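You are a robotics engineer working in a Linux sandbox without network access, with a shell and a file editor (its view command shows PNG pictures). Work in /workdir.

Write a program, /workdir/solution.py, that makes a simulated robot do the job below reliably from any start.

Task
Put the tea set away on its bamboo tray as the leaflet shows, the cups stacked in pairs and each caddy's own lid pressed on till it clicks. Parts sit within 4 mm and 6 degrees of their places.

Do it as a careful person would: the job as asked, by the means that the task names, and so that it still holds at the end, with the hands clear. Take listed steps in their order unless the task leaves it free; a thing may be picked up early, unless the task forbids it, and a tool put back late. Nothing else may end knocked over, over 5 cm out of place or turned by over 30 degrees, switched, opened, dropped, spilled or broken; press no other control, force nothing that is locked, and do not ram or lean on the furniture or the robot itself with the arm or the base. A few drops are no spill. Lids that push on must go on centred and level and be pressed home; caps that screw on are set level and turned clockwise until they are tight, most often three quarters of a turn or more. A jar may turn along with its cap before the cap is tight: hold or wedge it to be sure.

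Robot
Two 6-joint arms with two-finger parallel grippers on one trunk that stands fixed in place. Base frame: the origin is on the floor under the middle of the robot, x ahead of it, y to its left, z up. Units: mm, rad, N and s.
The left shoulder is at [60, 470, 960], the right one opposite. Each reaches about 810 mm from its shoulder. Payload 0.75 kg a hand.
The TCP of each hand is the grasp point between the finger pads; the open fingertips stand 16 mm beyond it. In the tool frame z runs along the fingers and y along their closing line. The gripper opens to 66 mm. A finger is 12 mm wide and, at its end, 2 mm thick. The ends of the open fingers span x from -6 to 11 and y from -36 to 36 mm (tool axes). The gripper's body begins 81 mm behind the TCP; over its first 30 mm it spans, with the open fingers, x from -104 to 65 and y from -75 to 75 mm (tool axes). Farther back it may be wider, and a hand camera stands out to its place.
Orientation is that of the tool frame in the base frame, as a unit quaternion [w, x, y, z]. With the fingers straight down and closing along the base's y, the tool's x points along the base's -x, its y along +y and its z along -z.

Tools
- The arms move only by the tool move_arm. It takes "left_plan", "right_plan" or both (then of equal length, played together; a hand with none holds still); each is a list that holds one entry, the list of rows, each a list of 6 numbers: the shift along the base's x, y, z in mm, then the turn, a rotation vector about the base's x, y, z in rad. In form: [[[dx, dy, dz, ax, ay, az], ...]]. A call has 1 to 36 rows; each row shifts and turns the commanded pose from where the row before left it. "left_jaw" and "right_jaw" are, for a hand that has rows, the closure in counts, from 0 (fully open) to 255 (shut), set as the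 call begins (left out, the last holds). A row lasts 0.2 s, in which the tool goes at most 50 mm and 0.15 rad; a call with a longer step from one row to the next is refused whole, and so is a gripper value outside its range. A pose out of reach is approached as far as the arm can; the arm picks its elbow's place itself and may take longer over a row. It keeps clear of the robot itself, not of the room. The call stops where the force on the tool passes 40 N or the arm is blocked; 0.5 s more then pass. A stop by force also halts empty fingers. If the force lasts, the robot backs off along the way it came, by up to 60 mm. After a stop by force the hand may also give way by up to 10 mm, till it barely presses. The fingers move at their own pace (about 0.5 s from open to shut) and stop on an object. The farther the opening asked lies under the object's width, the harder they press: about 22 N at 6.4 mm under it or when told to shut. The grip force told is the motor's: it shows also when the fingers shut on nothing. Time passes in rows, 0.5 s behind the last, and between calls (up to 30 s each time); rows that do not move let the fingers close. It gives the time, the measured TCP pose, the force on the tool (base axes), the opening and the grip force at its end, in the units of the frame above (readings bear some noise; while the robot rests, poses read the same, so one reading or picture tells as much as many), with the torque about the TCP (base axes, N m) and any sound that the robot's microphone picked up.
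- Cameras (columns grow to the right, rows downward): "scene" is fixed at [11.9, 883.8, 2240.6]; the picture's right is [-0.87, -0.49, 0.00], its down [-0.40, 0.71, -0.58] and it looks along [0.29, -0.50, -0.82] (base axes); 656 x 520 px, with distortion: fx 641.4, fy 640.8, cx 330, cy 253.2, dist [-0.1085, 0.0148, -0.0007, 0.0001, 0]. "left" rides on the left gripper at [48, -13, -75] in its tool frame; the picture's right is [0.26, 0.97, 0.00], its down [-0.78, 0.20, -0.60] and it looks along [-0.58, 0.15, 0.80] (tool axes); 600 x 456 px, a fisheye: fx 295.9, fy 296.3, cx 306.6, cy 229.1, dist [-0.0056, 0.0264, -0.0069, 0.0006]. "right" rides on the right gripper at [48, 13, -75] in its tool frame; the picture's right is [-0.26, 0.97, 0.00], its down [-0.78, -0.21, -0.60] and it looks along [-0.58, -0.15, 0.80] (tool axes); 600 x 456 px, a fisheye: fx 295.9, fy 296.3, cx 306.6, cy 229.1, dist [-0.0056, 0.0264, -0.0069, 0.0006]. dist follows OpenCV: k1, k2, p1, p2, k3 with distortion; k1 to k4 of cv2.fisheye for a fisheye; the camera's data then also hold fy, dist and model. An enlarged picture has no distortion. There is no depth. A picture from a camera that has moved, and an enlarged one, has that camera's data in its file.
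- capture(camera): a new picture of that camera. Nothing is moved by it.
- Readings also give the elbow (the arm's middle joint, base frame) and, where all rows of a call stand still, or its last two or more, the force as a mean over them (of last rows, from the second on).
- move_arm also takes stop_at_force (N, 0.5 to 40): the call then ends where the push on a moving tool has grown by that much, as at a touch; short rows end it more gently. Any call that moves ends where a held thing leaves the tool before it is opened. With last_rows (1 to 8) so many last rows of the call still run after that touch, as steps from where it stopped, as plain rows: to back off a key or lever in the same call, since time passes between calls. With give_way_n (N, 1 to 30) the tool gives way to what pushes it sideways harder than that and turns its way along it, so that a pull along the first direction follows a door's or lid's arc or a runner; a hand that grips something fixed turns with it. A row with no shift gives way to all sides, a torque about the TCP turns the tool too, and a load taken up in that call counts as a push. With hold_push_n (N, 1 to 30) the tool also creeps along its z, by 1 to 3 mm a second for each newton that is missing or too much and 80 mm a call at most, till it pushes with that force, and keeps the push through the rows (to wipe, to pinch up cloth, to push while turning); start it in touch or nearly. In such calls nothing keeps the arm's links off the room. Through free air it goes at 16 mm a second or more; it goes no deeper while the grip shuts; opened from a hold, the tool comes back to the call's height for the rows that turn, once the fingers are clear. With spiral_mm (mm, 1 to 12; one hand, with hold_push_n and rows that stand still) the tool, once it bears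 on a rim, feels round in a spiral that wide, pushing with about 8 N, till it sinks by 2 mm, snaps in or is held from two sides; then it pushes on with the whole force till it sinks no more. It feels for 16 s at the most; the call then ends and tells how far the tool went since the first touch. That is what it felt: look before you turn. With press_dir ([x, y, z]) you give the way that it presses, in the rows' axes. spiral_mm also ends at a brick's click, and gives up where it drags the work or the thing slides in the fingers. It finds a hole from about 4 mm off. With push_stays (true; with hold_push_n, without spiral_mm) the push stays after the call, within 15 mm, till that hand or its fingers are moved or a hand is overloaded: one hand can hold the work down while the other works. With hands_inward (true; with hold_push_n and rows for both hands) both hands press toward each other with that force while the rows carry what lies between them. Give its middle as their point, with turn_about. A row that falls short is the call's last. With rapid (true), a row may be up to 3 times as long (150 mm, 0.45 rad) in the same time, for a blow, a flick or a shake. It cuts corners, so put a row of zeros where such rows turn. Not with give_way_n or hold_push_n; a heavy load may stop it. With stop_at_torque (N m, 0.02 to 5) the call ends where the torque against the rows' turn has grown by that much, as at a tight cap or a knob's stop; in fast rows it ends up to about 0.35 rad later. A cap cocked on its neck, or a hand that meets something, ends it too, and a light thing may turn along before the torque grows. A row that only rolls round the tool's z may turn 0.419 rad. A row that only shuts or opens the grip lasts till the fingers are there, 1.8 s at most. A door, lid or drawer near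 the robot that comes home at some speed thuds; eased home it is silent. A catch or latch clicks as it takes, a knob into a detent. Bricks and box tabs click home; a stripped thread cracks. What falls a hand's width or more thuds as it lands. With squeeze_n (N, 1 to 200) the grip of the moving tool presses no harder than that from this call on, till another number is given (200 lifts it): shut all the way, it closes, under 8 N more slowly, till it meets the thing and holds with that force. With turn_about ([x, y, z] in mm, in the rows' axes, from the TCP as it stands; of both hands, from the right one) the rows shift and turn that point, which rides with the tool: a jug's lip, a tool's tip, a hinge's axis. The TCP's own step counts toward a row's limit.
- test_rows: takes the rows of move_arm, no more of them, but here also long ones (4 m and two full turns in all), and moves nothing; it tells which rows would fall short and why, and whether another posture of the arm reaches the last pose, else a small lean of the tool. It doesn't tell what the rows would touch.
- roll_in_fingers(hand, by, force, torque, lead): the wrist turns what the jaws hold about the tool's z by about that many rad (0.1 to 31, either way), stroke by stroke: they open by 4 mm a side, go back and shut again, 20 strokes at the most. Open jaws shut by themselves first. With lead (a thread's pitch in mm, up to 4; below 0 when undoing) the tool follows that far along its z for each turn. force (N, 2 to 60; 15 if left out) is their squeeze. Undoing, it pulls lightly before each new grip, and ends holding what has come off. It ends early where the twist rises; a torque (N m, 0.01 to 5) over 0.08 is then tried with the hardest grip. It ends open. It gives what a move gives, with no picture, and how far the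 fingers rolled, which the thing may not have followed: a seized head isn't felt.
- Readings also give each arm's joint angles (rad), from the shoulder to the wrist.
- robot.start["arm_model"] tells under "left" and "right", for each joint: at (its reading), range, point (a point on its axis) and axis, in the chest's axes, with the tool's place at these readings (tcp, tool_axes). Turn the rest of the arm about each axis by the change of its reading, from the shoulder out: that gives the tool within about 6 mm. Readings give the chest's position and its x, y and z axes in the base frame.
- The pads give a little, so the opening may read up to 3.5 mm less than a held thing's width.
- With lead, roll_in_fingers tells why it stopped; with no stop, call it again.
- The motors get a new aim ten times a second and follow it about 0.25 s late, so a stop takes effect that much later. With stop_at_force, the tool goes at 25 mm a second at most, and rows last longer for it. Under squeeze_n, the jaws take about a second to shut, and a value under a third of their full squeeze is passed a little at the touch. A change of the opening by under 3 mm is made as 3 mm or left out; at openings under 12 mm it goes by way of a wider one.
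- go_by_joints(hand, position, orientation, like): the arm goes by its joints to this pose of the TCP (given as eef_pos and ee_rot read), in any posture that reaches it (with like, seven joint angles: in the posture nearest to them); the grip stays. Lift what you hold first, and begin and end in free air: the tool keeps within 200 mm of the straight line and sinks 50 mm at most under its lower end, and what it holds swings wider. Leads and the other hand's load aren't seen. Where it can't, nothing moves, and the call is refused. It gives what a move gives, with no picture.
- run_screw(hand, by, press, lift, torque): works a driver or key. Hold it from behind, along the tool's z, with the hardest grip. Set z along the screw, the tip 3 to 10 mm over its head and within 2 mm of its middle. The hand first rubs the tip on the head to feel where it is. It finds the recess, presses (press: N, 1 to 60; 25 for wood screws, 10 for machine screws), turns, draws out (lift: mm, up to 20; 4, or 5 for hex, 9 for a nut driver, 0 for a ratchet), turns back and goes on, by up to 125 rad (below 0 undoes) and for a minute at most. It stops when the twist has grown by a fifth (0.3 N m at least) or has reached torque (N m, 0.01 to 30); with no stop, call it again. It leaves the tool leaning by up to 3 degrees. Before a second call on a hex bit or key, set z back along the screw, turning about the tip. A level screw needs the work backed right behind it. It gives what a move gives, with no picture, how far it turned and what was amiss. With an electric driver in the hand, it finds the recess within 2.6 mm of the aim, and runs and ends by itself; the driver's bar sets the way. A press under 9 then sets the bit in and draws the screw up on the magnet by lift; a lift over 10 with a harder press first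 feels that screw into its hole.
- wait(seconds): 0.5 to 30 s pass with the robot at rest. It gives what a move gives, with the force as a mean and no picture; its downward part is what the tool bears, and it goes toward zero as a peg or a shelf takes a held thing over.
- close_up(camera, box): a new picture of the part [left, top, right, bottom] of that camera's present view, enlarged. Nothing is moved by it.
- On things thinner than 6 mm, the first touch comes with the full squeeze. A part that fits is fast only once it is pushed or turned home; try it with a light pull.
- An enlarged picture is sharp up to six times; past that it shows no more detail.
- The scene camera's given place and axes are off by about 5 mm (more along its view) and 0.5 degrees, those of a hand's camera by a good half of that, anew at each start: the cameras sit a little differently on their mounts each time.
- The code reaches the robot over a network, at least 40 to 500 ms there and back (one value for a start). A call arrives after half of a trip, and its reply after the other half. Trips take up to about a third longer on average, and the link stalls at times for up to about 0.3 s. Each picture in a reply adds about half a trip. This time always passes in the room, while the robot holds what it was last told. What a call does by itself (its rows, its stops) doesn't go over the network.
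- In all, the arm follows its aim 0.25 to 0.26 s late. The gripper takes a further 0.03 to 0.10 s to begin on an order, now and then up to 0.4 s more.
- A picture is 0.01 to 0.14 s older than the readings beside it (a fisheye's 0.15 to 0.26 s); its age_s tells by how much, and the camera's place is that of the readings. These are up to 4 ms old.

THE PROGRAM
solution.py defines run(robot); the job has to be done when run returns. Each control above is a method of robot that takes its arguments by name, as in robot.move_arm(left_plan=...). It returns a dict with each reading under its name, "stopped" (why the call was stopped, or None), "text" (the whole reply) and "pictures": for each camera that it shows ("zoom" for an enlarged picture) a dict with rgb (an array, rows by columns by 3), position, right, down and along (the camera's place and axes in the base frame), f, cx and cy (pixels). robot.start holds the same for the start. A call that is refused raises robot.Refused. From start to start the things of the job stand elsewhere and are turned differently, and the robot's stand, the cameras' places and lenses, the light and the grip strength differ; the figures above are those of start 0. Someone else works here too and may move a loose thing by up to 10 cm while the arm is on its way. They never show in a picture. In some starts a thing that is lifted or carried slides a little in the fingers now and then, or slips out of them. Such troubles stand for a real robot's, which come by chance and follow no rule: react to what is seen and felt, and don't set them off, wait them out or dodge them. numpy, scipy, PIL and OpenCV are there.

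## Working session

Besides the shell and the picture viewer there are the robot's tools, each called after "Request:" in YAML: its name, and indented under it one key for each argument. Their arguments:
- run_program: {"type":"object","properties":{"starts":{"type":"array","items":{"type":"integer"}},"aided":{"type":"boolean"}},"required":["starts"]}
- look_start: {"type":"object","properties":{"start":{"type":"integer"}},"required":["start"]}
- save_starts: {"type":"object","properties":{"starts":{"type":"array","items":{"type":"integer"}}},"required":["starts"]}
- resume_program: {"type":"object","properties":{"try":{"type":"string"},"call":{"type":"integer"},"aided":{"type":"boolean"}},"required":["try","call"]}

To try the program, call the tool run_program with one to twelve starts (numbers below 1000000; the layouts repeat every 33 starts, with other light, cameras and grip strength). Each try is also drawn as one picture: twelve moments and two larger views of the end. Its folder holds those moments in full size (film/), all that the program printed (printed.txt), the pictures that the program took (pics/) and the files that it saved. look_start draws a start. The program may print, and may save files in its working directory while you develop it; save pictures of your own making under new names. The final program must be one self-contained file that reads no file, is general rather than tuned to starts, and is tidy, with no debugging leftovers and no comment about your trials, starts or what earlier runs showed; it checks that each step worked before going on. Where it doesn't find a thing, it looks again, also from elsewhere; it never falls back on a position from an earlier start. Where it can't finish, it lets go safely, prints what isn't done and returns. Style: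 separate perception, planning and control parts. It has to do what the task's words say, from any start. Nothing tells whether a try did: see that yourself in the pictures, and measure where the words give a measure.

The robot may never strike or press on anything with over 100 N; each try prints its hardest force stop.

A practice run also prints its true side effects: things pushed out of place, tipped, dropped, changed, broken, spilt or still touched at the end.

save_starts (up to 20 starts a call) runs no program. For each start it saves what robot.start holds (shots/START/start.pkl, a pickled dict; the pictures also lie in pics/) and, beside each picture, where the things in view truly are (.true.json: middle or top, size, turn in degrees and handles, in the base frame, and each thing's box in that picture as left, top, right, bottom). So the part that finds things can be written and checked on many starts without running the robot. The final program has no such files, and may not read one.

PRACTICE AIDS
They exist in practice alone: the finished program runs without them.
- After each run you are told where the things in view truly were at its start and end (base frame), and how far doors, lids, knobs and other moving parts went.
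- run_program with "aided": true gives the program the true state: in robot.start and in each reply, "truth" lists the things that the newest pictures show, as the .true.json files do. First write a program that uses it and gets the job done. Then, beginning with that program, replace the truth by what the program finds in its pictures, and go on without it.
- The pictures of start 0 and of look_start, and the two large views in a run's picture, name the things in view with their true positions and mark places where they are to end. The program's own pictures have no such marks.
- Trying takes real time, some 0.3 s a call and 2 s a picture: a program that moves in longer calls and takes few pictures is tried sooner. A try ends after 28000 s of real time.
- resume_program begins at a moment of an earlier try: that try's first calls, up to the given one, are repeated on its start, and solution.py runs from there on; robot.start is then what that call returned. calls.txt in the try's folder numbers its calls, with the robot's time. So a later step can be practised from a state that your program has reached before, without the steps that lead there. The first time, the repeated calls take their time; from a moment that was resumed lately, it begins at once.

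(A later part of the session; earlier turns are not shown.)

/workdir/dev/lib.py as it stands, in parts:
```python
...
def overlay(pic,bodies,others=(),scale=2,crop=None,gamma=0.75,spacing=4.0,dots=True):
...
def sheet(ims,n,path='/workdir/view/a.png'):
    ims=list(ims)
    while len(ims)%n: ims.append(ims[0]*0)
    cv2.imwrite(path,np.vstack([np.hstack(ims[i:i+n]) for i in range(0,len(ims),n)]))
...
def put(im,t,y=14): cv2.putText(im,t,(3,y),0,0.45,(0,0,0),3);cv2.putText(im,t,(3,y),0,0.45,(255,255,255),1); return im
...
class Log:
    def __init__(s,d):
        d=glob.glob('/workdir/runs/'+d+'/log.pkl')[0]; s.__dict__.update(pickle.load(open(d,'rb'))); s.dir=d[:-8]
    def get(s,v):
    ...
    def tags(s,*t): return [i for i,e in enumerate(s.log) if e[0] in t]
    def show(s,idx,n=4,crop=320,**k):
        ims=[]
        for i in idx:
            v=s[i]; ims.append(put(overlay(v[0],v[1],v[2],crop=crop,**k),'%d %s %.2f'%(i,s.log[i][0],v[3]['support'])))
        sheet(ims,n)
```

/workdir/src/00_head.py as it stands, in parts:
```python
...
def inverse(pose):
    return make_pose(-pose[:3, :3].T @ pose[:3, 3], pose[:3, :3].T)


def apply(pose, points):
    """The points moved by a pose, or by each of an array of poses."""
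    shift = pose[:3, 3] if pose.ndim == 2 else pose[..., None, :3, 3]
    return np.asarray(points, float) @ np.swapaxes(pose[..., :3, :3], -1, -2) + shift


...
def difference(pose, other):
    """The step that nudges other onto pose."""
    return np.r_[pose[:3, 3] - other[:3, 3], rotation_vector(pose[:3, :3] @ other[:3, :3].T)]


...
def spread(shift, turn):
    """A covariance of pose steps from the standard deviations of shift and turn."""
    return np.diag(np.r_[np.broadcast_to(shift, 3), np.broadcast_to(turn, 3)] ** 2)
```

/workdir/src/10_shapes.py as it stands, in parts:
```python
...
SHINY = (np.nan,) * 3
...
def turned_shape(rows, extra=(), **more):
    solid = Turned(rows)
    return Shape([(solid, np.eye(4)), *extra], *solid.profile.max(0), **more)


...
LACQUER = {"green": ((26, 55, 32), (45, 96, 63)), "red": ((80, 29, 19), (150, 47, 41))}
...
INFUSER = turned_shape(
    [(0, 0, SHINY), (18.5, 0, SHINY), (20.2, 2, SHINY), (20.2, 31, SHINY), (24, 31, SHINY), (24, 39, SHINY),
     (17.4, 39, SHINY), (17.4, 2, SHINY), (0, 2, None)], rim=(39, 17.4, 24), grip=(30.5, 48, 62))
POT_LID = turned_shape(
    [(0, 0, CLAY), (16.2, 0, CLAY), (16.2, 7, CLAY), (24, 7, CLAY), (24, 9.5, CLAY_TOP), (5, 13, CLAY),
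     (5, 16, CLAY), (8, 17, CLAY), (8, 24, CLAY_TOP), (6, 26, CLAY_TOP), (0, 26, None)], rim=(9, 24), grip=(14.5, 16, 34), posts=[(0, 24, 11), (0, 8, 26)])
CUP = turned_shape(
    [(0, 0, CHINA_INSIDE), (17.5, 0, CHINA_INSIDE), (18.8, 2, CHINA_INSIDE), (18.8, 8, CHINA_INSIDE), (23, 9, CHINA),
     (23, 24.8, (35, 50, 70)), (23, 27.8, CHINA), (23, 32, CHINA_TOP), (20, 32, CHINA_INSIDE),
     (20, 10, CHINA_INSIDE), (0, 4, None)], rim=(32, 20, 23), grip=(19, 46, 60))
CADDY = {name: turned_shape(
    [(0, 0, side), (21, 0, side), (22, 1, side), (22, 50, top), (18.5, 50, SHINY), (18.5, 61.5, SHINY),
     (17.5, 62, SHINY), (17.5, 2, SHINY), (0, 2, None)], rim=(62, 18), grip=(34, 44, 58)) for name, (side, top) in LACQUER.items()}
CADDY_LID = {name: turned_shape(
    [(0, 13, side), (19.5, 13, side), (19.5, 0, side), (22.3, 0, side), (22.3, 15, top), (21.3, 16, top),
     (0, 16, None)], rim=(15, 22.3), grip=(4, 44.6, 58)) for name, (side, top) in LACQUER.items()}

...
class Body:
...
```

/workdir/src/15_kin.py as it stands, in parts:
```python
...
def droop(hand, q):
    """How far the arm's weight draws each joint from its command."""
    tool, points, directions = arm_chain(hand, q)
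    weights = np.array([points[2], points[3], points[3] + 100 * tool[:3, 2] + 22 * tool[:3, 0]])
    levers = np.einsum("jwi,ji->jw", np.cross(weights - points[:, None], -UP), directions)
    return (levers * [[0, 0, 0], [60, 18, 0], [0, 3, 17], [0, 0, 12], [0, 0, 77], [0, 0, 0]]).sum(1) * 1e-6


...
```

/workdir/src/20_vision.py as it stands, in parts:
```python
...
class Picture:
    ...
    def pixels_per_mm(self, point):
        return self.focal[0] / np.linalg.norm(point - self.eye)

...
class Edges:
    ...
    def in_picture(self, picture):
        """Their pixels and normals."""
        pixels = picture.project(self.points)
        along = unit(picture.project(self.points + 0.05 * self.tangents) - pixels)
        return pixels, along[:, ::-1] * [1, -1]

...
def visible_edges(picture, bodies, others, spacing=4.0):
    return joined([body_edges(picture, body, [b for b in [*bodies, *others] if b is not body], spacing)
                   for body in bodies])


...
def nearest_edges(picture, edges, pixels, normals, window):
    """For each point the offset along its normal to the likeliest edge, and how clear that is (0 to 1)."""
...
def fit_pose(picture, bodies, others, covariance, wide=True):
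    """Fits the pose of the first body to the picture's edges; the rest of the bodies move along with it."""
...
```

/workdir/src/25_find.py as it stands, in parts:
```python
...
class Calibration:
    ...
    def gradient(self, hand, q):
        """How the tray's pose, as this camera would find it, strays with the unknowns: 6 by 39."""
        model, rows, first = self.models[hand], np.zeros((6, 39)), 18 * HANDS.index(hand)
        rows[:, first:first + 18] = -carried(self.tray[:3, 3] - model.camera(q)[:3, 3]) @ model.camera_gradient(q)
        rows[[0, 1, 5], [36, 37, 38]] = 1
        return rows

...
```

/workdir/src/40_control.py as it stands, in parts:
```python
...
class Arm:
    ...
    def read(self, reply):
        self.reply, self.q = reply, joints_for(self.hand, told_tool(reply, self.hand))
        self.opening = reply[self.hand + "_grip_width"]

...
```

```bash
cd /workdir && for s in 2 28 5 21; do echo == $s; grep -E "plan|lowered|Press|reply|stopped|seated" runs/015_start$s/notes.txt | cut -c1-330; done
```

```text
== 2
1 #58 plan red caddy right lean 40 cost 3.7 goal [593.  11. 750.]
13 #79 lowered [0.7 -0.2 0.0 | 0.0 -0.2 0.0] [-14.0, -12.1, 5.2]
18 #83 seated sup 0.71 n 231 [0.1 0.2 -0.3 | -0.2 0.4 -0.0]
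19 #83 plan green caddy right lean 25 cost 1.8 goal [533.   9. 750.]
31 #104 lowered [0.8 0.2 2.8 | 0.1 -0.2 -0.1] [3.0, 1.8, 2.4]
36 #108 seated sup 0.67 n 213 [-0.4 -0.4 -0.2 | -0.8 0.5 0.0]
37 #108 plan green lid right lean 25 cost 3.3 goal [533.   9. 800.]
49 #128 lowered [0.2 -0.6 1.2 | 0.1 -0.1 0.2] [-10.8, -11.9, 5.0]
50 #129 gripPress 4 [ 0.2  0.  -0.2] [1.0 3.0 -6.0 | -286.5 229.2 286.5] [5.4, 4.5, 9.4] 43.9
51 #130 gripPress 8 [-0.6 -0.8 -0.6] [1.0 2.0 -4.0 | -343.8 458.4 343.8] [9.1, 8.9, 11.4] 43.9
52 #131 reply {'heard': 'snap'} 303.9
53 #131 gripPress 12 [-1.9 -2.2 -1. ] [1.0 1.0 -3.0 | -343.8 1031.3 286.5] [-2.6, -3.0, 14.5] 43.9
54 #132 gripPress 16 [-3.7 -3.9 -1.5] [1.0 1.0 -6.0 | -229.2 1890.8 229.2] [5.4, 5.6, 17.7] 43.9
55 #133 gripPress 20 [-8.4 -7.2 -4.6] [2.0 0.0 0.0 | -114.6 3036.7 458.4] [3.3, 3.9, 21.7] 42.8
56 #134 reply {'stopped': 'stopped in row 4 (right hand): the held thing left the tool; the commanded pose is now the measured one', 'stopped in row 4 (right hand)': 'the held thing left the tool; the commanded pose is now the measured one'} 309.6
57 #134 stopped stopped in row 4 (right hand): the held thing left the tool; the commanded pose is now the measured one time: 309.6
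== 28
1 #60 plan green caddy left lean 20 cost 1.2 goal [458. 160. 750.]
13 #84 lowered [0.2 -0.8 -0.3 | 0.1 -0.1 -0.1] [1.1, -0.7, 2.7]
18 #88 seated sup 0.63 n 187 [0.2 -0.7 -0.3 | -0.6 -0.1 -0.0]
19 #88 plan red caddy right lean 35 cost 2.9 goal [458. 100. 750.]
31 #110 lowered [-0.5 0.7 1.8 | 0.4 -0.2 -0.1] [2.1, 2.5, 2.6]
36 #114 seated sup 0.68 n 223 [-0.1 -0.3 -0.6 | -0.7 -0.4 0.0]
37 #114 plan green lid left lean 25 cost 3.1 goal [457. 160. 800.]
49 #140 lowered [0.9 -0.9 0.6 | -0.3 -0.0 0.2] [0.7, -0.6, 5.8]
50 #141 gripPress 4 [ 0.   0.3 -0.4] [1.0 0.0 2.0 | 0.0 -171.9 229.2] [-0.8, 2.0, 8.9] 43.9
51 #142 gripPress 8 [-0.3  0.4 -0.4] [0.0 -0.0 3.0 | 57.3 -114.6 -57.3] [2.5, -2.0, 11.5] 43.9
52 #143 gripPress 12 [-0.5  1.5 -0.7] [-1.0 -0.0 4.0 | 573.0 57.3 -515.7] [3.9, -3.8, 17.9] 43.9
53 #144 gripPress 16 [-1.4  2.1 -1.2] [-1.0 0.0 3.0 | 114.6 401.1 -171.9] [3.9, -1.9, 19.6] 43.9
54 #145 gripPress 20 [-5.   3.6 -8.2] [-5.0 13.0 6.0 | 229.2 630.3 -114.6] [7.3, -7.0, 16.1] 43.7
55 #146 reply {'stopped': 'stopped in row 4 (left hand): the held thing left the tool; the commanded pose is now the measured one', 'stopped in row 4 (left hand)': 'the held thing left the tool; the commanded pose is now the measured one'} 321.7
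56 #146 stopped stopped in row 4 (left hand): the held thing left the tool; the commanded pose is now the measured one time: 321.7
== 5
1 #58 plan red caddy right lean 20 cost 1.2 goal [401.  89. 750.]
13 #76 lowered [0.0 0.1 1.1 | 0.2 -0.2 0.0] [0.6, 1.6, 3.6]
18 #80 seated sup 0.69 n 200 [0.6 0.5 -0.7 | 0.7 -0.8 -0.0]
19 #80 plan green caddy left lean 25 cost 1.9 goal [461.  88. 750.]
31 #99 lowered [1.7 -0.2 0.6 | -0.0 -0.4 -0.4] [1.6, -2.3, 5.8]
36 #103 seated sup 0.67 n 213 [0.5 0.7 -0.7 | 0.5 -1.3 -0.0]
37 #103 plan green lid right lean 29 cost 3.8 goal [460.  87. 800.]
49 #122 lowered [2.4 1.3 11.2 | 0.7 -0.7 0.3] [-4.1, -7.7, 7.8]
50 #123 gripPress 4 [ 1.1 -0.2 -0.5] [-0.0 4.0 -5.0 | -343.8 114.6 171.9] [4.6, 5.9, 7.9] 44.0
51 #124 gripPress 8 [-1.1 -1.2 -1.4] [1.0 1.0 -1.0 | -114.6 515.7 -515.7] [3.2, 5.0, 12.0] 44.0
52 #125 gripPress 12 [-3.2 -6.6 -7.9] [0.0 6.0 2.0 | -343.8 1776.2 -1375.1] [-0.6, -0.2, 14.6] 44.3
53 #126 gripPress 16 [ -8.8 -14.3 -22.8] [-1.0 19.0 10.0 | -171.9 3265.9 -1088.6] [7.0, 9.6, 14.3] 41.6
54 #127 reply {'stopped': 'stopped in row 4 (right hand): the force on the tool passed its limit at 59 N (the readings are from after the stop); the commanded pose is now the measured one', 'stops so far': '1, the hardest at 59 N', 'stopped in row 4 (right hand)': 'the force on the tool passed its limit at 59 N (the readings are
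55 #127 stopped stopped in row 4 (right hand): the force on the tool passed its limit at 59 N (the readings are from after the stop); the commanded pose is now the measured one time: 278.2
56 #128 reply {'stops so far': '1, the hardest at 59 N'} 279.6
== 21
1 #60 plan green caddy right lean 10 cost 0.5 goal [473. -14. 750.]
13 #82 lowered [1.3 2.2 7.2 | 0.5 -0.5 -0.0] [-4.7, -4.7, 0.7]
18 #86 seated sup 0.56 n 181 [0.6 -0.3 -0.6 | -0.5 -0.5 -0.0]
19 #86 plan red caddy right lean 10 cost 0.3 goal [471. -74. 750.]
31 #109 lowered [-0.1 -0.3 1.1 | -0.0 -0.1 -0.2] [3.0, 2.7, 3.2]
36 #113 seated sup 0.62 n 177 [0.7 -0.2 -1.3 | -0.4 -0.6 0.0]
37 #113 plan green lid right lean 10 cost 2.1 goal [472. -14. 800.]
49 #134 lowered [1.0 1.5 0.1 | 0.3 -0.4 0.3] [8.9, 9.7, 7.0]
50 #135 gripPress 4 [ 0.   0.  -0.2] [-0.0 -5.0 12.0 | 0.0 -630.3 114.6] [10.2, 10.4, 10.8] 43.8
51 #136 gripPress 8 [-0.3 -0.4 -0.3] [-1.0 -7.0 15.0 | 171.9 -687.5 0.0] [4.7, 4.9, 11.9] 43.8
52 #137 gripPress 12 [-0.8 -1.  -0.4] [-1.0 -9.0 18.0 | 114.6 -573.0 57.3] [8.7, 9.1, 16.6] 43.8
53 #138 gripPress 16 [-3.6 -4.  -8.2] [-1.0 -2.0 30.0 | 171.9 -687.5 114.6] [2.3, 2.4, 14.5] 42.6
54 #139 gripPress 20 [-3.6 -4.2 -8.4] [-1.0 -3.0 32.0 | 171.9 -744.8 114.6] [9.8, 11.3, 21.2] 42.6
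55 #140 gripPress 25 [-10.2 -11.7 -27. ] [1.0 17.0 52.0 | -114.6 -573.0 -1203.2] [6.6, 6.2, 16.4] 38.4
56 #141 reply {'stopped': 'stopped in row 4 (right hand): the force on the tool passed its limit at 40 N (the readings are from after the stop); the commanded pose is now the measured one', 'stops so far': '1, the hardest at 40 N', 'stopped in row 4 (right hand)': 'the force on the tool passed its limit at 40 N (the readings are
57 #141 stopped stopped in row 4 (right hand): the force on the tool passed its limit at 40 N (the readings are from after the stop); the commanded pose is now the measured one time: 290.9
58 #142 reply {'stops so far': '1, the hardest at 40 N'} 292.4
```

```bash
cd /workdir
cat > dev/t25.py <<'E'
exec(open('/workdir/dev/lib.py').read())
for s in (2,28,5,21):
    L=Log('015_start%d'%s)
    for m in L.moves[-3:]:
        print(s,m[0],m[1],'dq',((m[5]-m[2])*1e3).round(),'droop',(droop(m[1],m[5])*1e3).round(),'F',m[10])
    print([ (i,L.log[i][0]) for i in L.tags('hover')][-2:], [L.log[i][2][1].round(2) for i in L.tags('hover')][-1:])
L=Log('015_start5'); idx=L.tags('in hand','tray')[-6:-1]; L2=Log('015_start2')
L.show(idx[:4]+L.tags('seated')+L.tags('locate')[-2:],4,crop=380,scale=3)
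E
python dev/t25.py
```

```text
2 133 right dq [ 1. -1.  6.  2. 21.  4.] droop [ 0. 28.  6.  0.  1.  0.] F [3.3, 3.9, 21.7]
2 134 right dq [16. 38. 18.  3. 44.  3.] droop [ 0. 28.  6.  0.  0.  0.] F [-4.9, -4.7, 1.4]
2 135 right dq [-0.  1. -3.  1.  3. -1.] droop [ 0. 28.  6.  0.  0.  0.] F [-4.2, -3.4, 0.9]
[(45, 'hover'), (48, 'hover')] [array([ 0.4 , -0.29,  1.13,  0.  , -0.  ,  0.  ])]
28 145 left dq [-4. 12.  3.  2.  5.  1.] droop [ 0. 20.  5. -0.  0.  0.] F [7.3, -7.0, 16.1]
28 146 left dq [-15.  46.  25. -18.  21.  -5.] droop [ 0. 20.  4. -0. -0.  0.] F [-0.9, 2.3, 0.3]
28 147 left dq [-0. -0. -0. -0.  0.  0.] droop [ 0. 20.  4. -0. -0.  0.] F [-2.1, 1.7, -0.1]
[(45, 'hover'), (48, 'hover')] [array([ 0.16, -0.15, -1.24,  0.01,  0.  ,  0.01])]
5 126 right dq [-1. 13.  8.  3. 26.  5.] droop [ 0. 28.  6.  0.  2.  0.] F [7.0, 9.6, 14.3]
5 127 right dq [ 5. 29.  7.  5. 50.  4.] droop [ 0. 28.  6.  0.  1.  0.] F [-2.7, -4.2, -0.1]
5 128 right dq [-8. -1.  0. -4.  0.  1.] droop [ 0. 28.  6.  0.  1.  0.] F [-2.5, -4.1, -0.3]
[(45, 'hover'), (48, 'hover')] [array([-0.37, -0.41, -0.96, -0.  ,  0.01, -0.  ])]
21 140 right dq [  2.  20.  20.  -6.   4. -23.] droop [ 0. 28.  6. -0. -1.  0.] F [6.6, 6.2, 16.4]
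21 141 right dq [  1.  -4.  10.  -3.  -5. -19.] droop [ 0. 28.  6. -0. -1.  0.] F [-2.5, -3.7, 3.0]
21 142 right dq [ 0.  0. -1. -0.  1.  3.] droop [ 0. 28.  6. -0. -1.  0.] F [-3.1, -2.9, 1.0]
[(45, 'hover'), (48, 'hover')] [array([ 0.52, -0.49,  0.81, -0.01,  0.  , -0.  ])]
```

View /workdir/view/a.png

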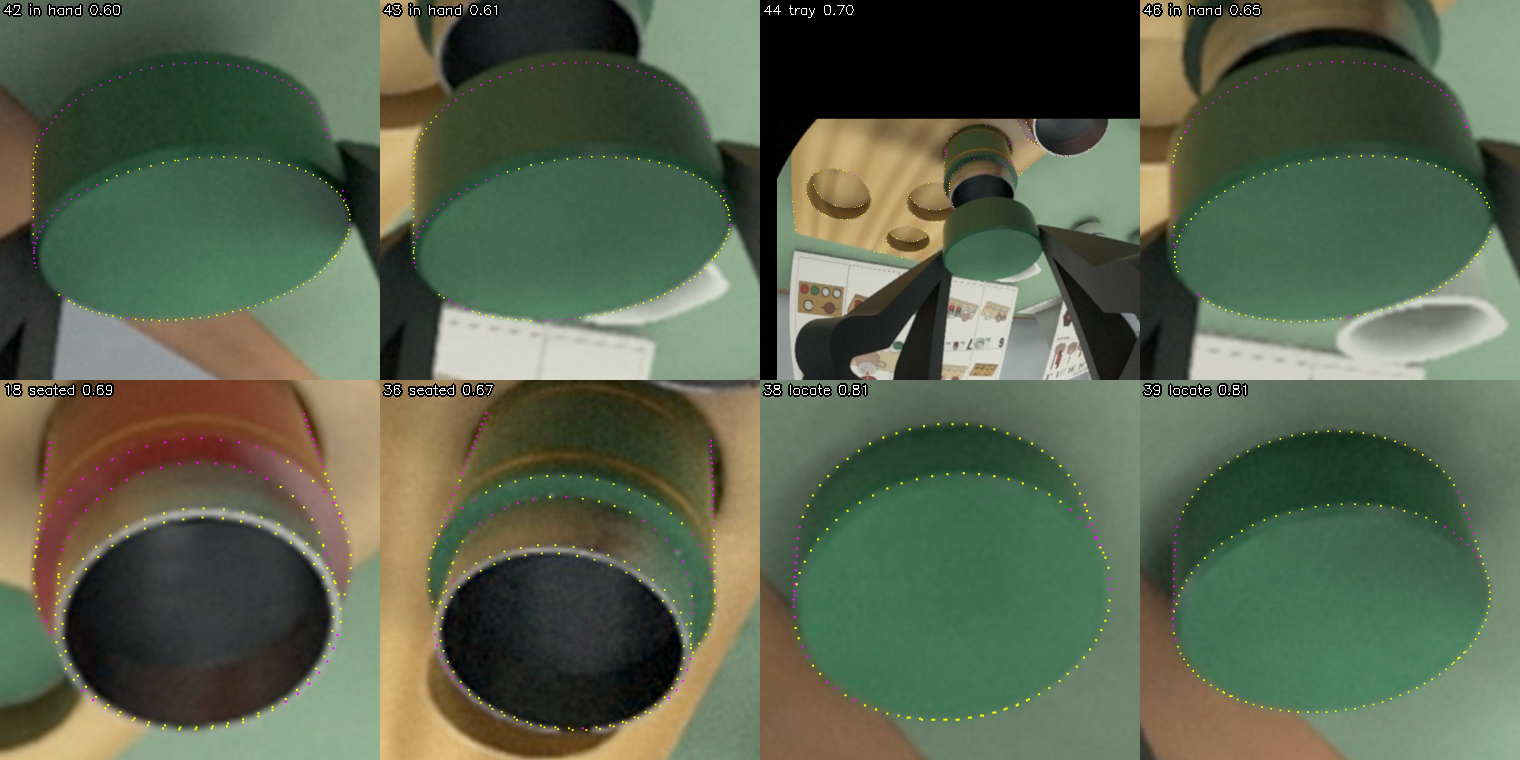

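```bash
cd /workdir && cat > dev/shape.py <<'E'
exec(open('/workdir/dev/lib.py').read())
def collect(names,runs,tags=('locate','in hand','seated'),every=1):
    items=[]
    for r in runs:
        for d in sorted(glob.glob('/workdir/runs/'+r)):
            l=Log(d.split('/')[-1])
            for i in l.tags(*tags):
                if any(n in l.log[i][2][1][0][3] for n in names) and l.log[i][2][3]['support']>0.3: items.append((l.log[i][0],l.log[i][2][1][0][3],l,i))
    return [(t,n,l[i]) for t,n,l,i in items[::every]]
def refit(item,shape,wide=False):
    t,n,v=item; d=shape.directed
    cov=spread((1.5,1.5,0.6),(0.004,0.004,0.04*d)) if t=='locate' else spread(1.2,(0.02,0.02,0.04*d))
    return fit_pose(v[0],[Body(shape,v[1][0].pose)],v[2],cov,wide=wide)
def optimise(items,make,p,st,rounds=3):
    def score(p):
        S=make(p); return np.mean([refit(it,S[it[1]] if isinstance(S,dict) else S,True).support for it in items])
    b=score(p); print('start',round(b,3))
    for it in range(rounds):
        b0=b
        for k in st:
            for d in (1,-1):
                while True:
                    q=dict(p); q[k]=round(q[k]+d*st[k],2); c=score(q)
                    if c>b+1.5e-3: p,b=q,c
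                    else: break
        print(p,round(b,3))
        if b==b0: break
    return p
def show(items,S,n=4,crop=380):
    ims=[]
    for it in items:
        s=S[it[1]] if isinstance(S,dict) else S; f=refit(it,s,True)
        ims.append(put(overlay(it[2][0],[Body(s,f.pose)],it[2][2],crop=crop,scale=3),'%s %.2f %s'%(it[0],f.support,difference(f.pose,it[2][1][0].pose)[:3].round(1))))
    sheet(ims,n)
def rings(items,S):
    """per ring of the profile: count, mean clear, median miss (mm, + = along normal pointing away from the axis' image)"""
    acc={}
    for it in items:
        s=S[it[1]] if isinstance(S,dict) else S; f=refit(it,s,True); pic=it[2][0]
        e=visible_edges(pic,[Body(s,f.pose)],it[2][2]); px,nm=e.in_picture(pic); m,c=nearest_edges(pic,e,px,nm,3)
        own=apply(inverse(f.pose),e.points); r=np.hypot(*own[:,:2].T)
        out=(own*[1,1,0]/np.maximum(r,1e-6)[:,None])@f.pose[:3,:3].T; g=np.einsum('ni,nij,nj->n',nm,pic.gradient(e.points),out)
        near=(out@(pic.eye-f.pose[:3,3]))>0
        for k in range(len(e)):
            key=(round(r[k],1),round(own[k,2],1),'near' if near[k] else 'far') if abs(e.tangents[k]@f.pose[:3,2])<0.1 else (0,0,'side')
            acc.setdefault(key,[]).append((c[k]*(abs(m[k])<1.1),m[k]*np.sign(g[k])/pic.pixels_per_mm(e.points[k]) if c[k]>0.5 else np.nan))
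    for k,v in sorted(acc.items()):
        v=np.array(v)
        if len(v)>4*len(items): print('  ',k,'n %d sup %.2f miss %.2f'%(len(v)/len(items),v[:,0].mean(),np.nanmedian(v[:,1]) if np.isfinite(v[:,1]).any() else np.nan))
E
cat > dev/t26.py <<'E'
exec(open('/workdir/dev/shape.py').read())
items=collect(['green lid','red lid'],['012_*','015_*'],('locate','in hand'))
print(len(items))
def make(p):
    return {n+' lid':turned_shape([(0, 13, side), (19.5, 13, side), (19.5, 0, side), (p['R'], 0, side), (p['R'], p['H']-p['ch'], tuple(np.array(side)*(1-p['mix'])+np.array(top)*p['mix'])), (p['R']-p['cw'], p['H'], top),
     (0, p['H'], None)], rim=(15, 22.3), grip=(4, 44.6, 58)) for n, (side, top) in LACQUER.items()}
p=optimise(items,make,dict(R=22.3,H=16,ch=1.5,cw=1.5,mix=0.55),dict(R=.2,H=.3,ch=.3,cw=.3))
rings(items,make(p)); show(items[::2][:12],make(p))
E
time python dev/t26.py
```

```text
32
start 0.526
{'R': 22.5, 'H': 16, 'ch': 1.8, 'cw': 0.9, 'mix': 0.55} 0.589
{'R': 22.1, 'H': 16.3, 'ch': 1.5, 'cw': 0.9, 'mix': 0.55} 0.637
{'R': 22.1, 'H': 16.3, 'ch': 1.5, 'cw': 0.9, 'mix': 0.55} 0.637
   (0, 0, 'side') n 18 sup 0.45 miss -0.05
   (np.float64(21.2), np.float64(16.3), 'far') n 41 sup 0.85 miss -0.00
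   (np.float64(21.2), np.float64(16.3), 'near') n 42 sup 0.57 miss 0.04
   (np.float64(22.1), np.float64(0.0), 'near') n 36 sup 0.68 miss 0.02
   (np.float64(22.1), np.float64(14.8), 'far') n 10 sup 0.76 miss 0.18
   (np.float64(22.1), np.float64(14.8), 'near') n 43 sup 0.52 miss -0.06
real	0m36.347s
user	0m37.855s
sys	0m1.209s
```

View /workdir/view/a.png

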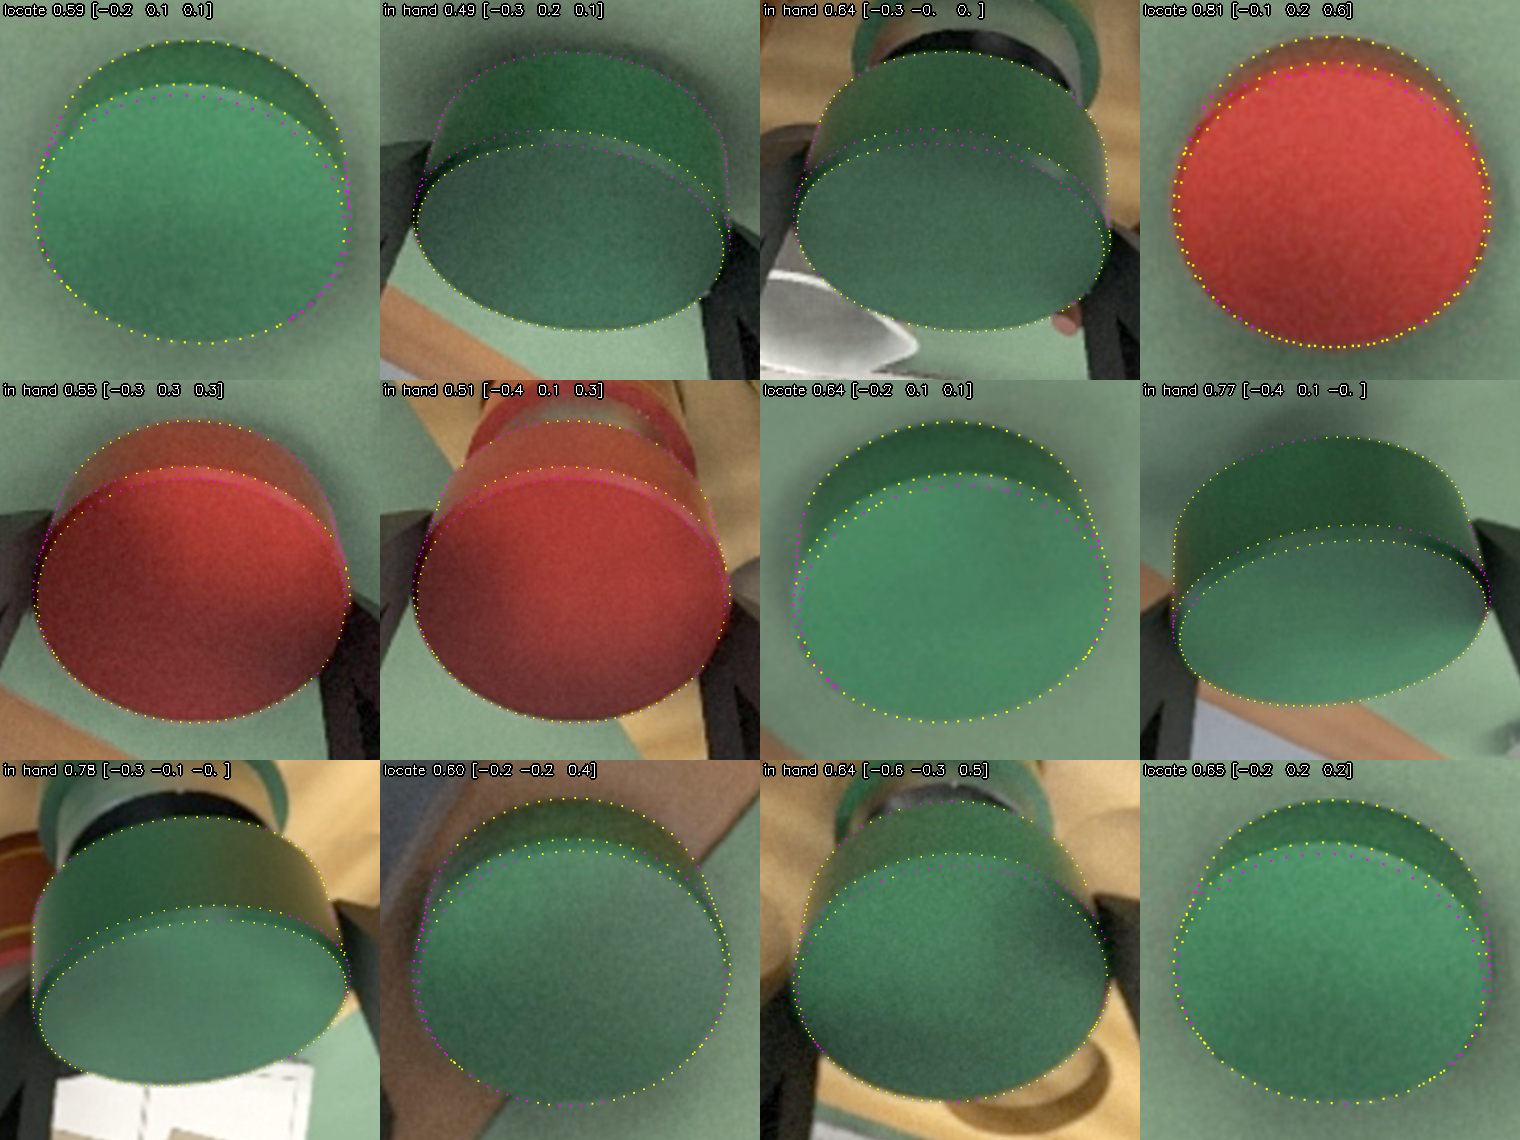

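```bash
cd /workdir && sed -i "s/key=(round(r\[k\],1),round(own\[k,2\],1),/key=(float(round(r[k],1)),float(round(own[k,2],1)),/" dev/shape.py && cat > dev/t27.py <<'E'
exec(open('/workdir/dev/shape.py').read())
R=['012_*','015_*']
items=collect(['caddy'],R,every=2); print(len(items))
def make(p):
    return {n+' caddy':turned_shape([(0, 0, side), (p['R']-1, 0, side), (p['R'], 1, side), (p['R'], p['s'], top), (p['n'], p['s'], SHINY), (p['n'], p['H']-p['c'], SHINY),(p['n']-p['cw'], p['H'], SHINY),
     (p['i'], p['H'], SHINY), (p['i'], 2, SHINY), (0, 2, None)], rim=(62, 18), grip=(34, 44, 58)) for n, (side, top) in LACQUER.items()}
p=optimise(items,make,dict(R=22,s=50,n=18.6,H=62,c=1.0,cw=0.6,i=17.3),dict(R=.2,s=.4,n=.2,H=.3,c=.3,cw=.2,i=.2),2)
rings(items,make(p)); show(items[::2][:12],make(p))
E
time python dev/t27.py
```

```text
35
start 0.575
{'R': 22.2, 's': 49.6, 'n': 18.2, 'H': 62, 'c': 0.4, 'cw': 0.8, 'i': 17.3} 0.687
{'R': 22.0, 's': 49.6, 'n': 18.4, 'H': 61.7, 'c': 0.4, 'cw': 0.8, 'i': 17.3} 0.701
   (0, 0, 'side') n 52 sup 0.62 miss -0.04
   (17.3, 61.7, 'far') n 28 sup 1.00 miss 0.12
   (17.3, 61.7, 'near') n 28 sup 0.97 miss 0.08
   (17.6, 61.7, 'far') n 28 sup 0.99 miss -0.06
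   (17.6, 61.7, 'near') n 29 sup 0.97 miss -0.16
   (18.4, 49.6, 'near') n 27 sup 0.55 miss 0.09
   (18.4, 61.3, 'far') n 25 sup 0.66 miss -0.27
   (18.4, 61.3, 'near') n 30 sup 0.55 miss -0.15
   (22.0, 1.0, 'near') n 20 sup 0.49 miss -0.00
   (22.0, 49.6, 'far') n 5 sup 0.67 miss 0.15
   (22.0, 49.6, 'near') n 33 sup 0.27 miss 0.12
real	1m30.968s
user	1m30.720s
sys	0m7.225s
```

View /workdir/view/a.png

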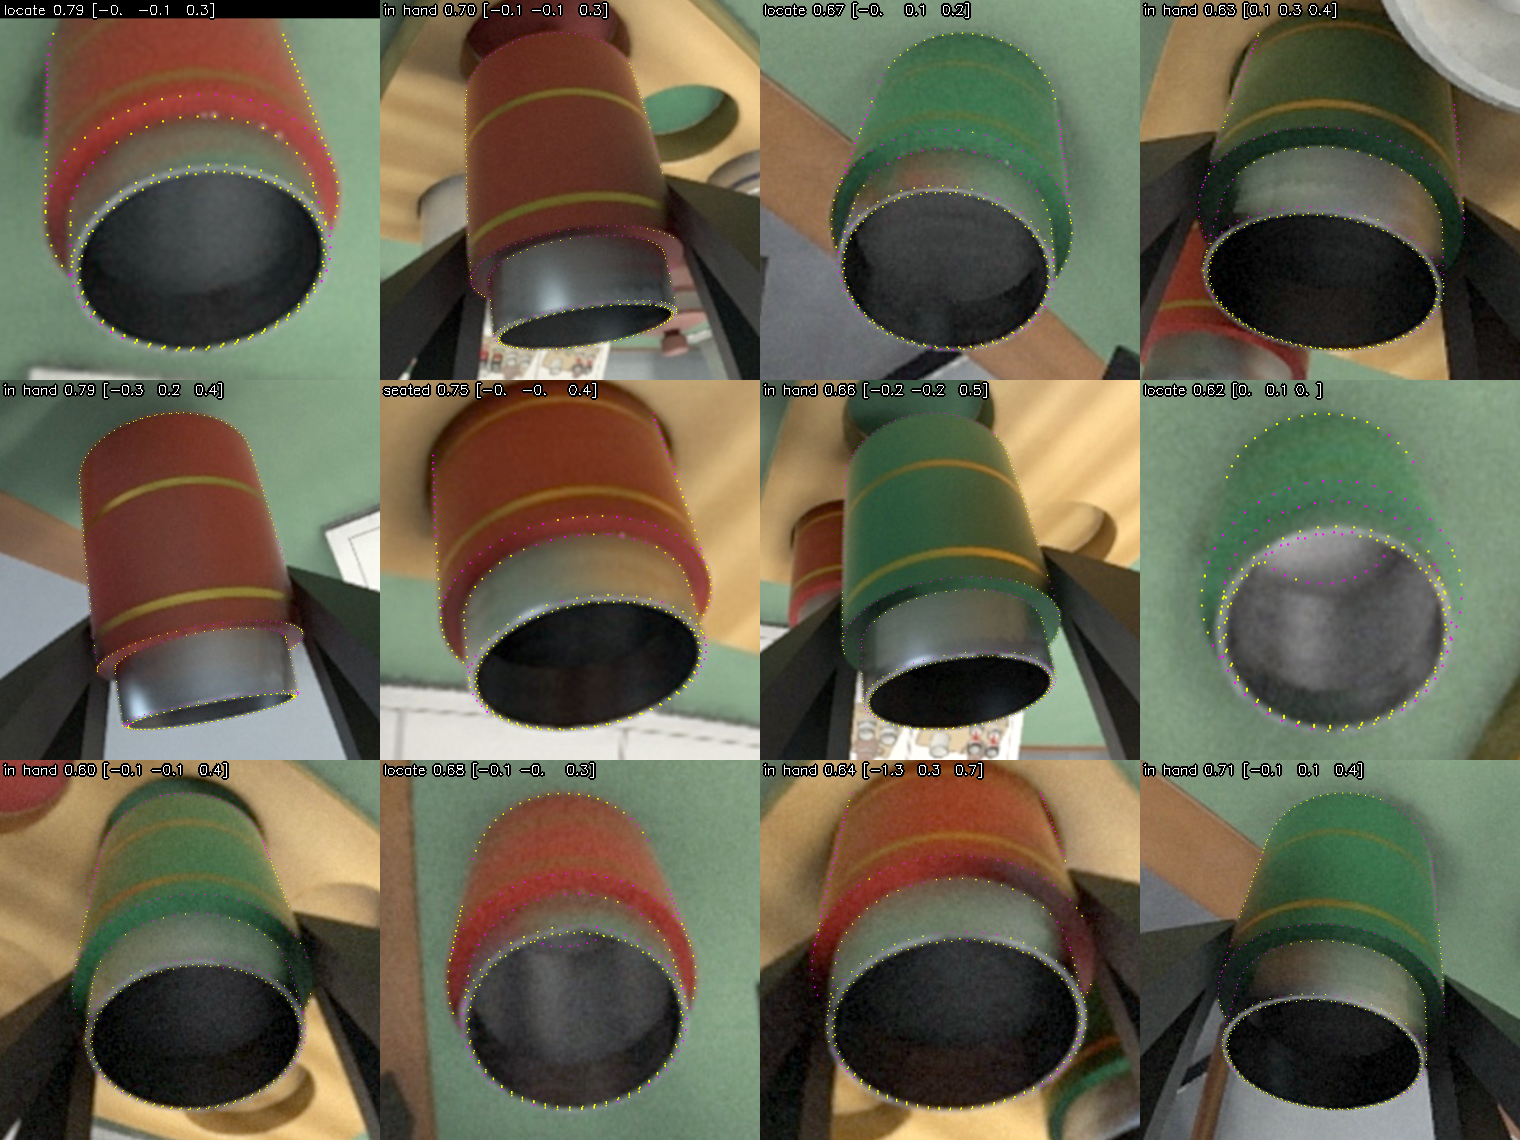

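```bash
cd /workdir && python - <<'E'
s=open('src/10_shapes.py').read()
s=s.replace("""(22, 50, top), (18.5, 50, SHINY), (18.5, 61.5, SHINY),
     (17.5, 62, SHINY), (17.5, 2, SHINY)""","""(22, 49.7, top), (18.5, 49.7, SHINY), (18.5, 61.8, SHINY),
     (17.4, 61.8, SHINY), (17.4, 2, SHINY)""")
s=s.replace("""(19.5, 0, side), (22.3, 0, side), (22.3, 15, top), (21.3, 16, top),
     (0, 16, None)], rim=(15, 22.3), grip=(4, 44.6, 58))""","""(19.5, 0, side), (22.1, 0, side), (22.1, 14.7, np.mean([side, top], 0)),
     (21.1, 16.2, top), (0, 16.2, None)], rim=(15, 22), grip=(4, 44.6, 58))""")
open('src/10_shapes.py','w').write(s)
E
cat > dev/t28.py <<'E'
exec(open('/workdir/dev/shape.py').read())
R=['012_*']; sh=[]
for n,S in (('cup',CUP),('infuser',INFUSER),('pot lid',POT_LID)):
    items=collect([n],R); print(n,len(items)); rings(items,S)
    sh+=[(it[0],n,it[2]) for it in items[1::max(1,len(items)//4)][:4]]
show(sh,{'cup':CUP,'infuser':INFUSER,'pot lid':POT_LID})
E
time python dev/t28.py
```

```text
cup 28
   (0, 0, 'side') n 12 sup 0.47 miss -0.00
   (20.0, 32.0, 'far') n 34 sup 0.69 miss -0.03
   (20.0, 32.0, 'near') n 34 sup 0.76 miss -0.11
   (23.0, 9.0, 'near') n 12 sup 0.34 miss -0.06
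   (23.0, 24.8, 'near') n 26 sup 0.54 miss 0.13
   (23.0, 27.8, 'near') n 25 sup 0.63 miss -0.25
   (23.0, 32.0, 'far') n 34 sup 0.86 miss 0.02
   (23.0, 32.0, 'near') n 39 sup 0.93 miss 0.05
infuser 7
   (0, 0, 'side') n 7 sup 0.89 miss -0.12
   (17.4, 2.0, 'far') n 26 sup 0.54 miss -0.31
   (17.4, 39.0, 'far') n 28 sup 0.97 miss 0.01
   (17.4, 39.0, 'near') n 28 sup 0.92 miss -0.06
   (18.5, -0.0, 'far') n 5 sup 0.97 miss -0.06
   (20.2, 2.0, 'near') n 11 sup 0.07 miss -1.08
   (24.0, 31.0, 'near') n 25 sup 0.29 miss -0.25
   (24.0, 39.0, 'far') n 34 sup 0.53 miss 0.09
   (24.0, 39.0, 'near') n 38 sup 0.90 miss 0.03
pot lid 7
   (0, 0, 'side') n 8 sup 0.52 miss 0.10
   (5.0, 13.0, 'near') n 7 sup 0.63 miss 0.01
   (6.0, 26.0, 'far') n 7 sup 0.12 miss 0.73
   (8.0, 17.0, 'near') n 8 sup 0.20 miss -0.19
   (8.0, 24.0, 'near') n 12 sup 0.06 miss -0.52
   (24.0, 7.0, 'near') n 39 sup 0.69 miss 0.03
   (24.0, 9.5, 'far') n 21 sup 0.87 miss -0.02
   (24.0, 9.5, 'near') n 46 sup 0.51 miss -0.07
real	0m4.097s
user	0m4.165s
sys	0m0.289s
```

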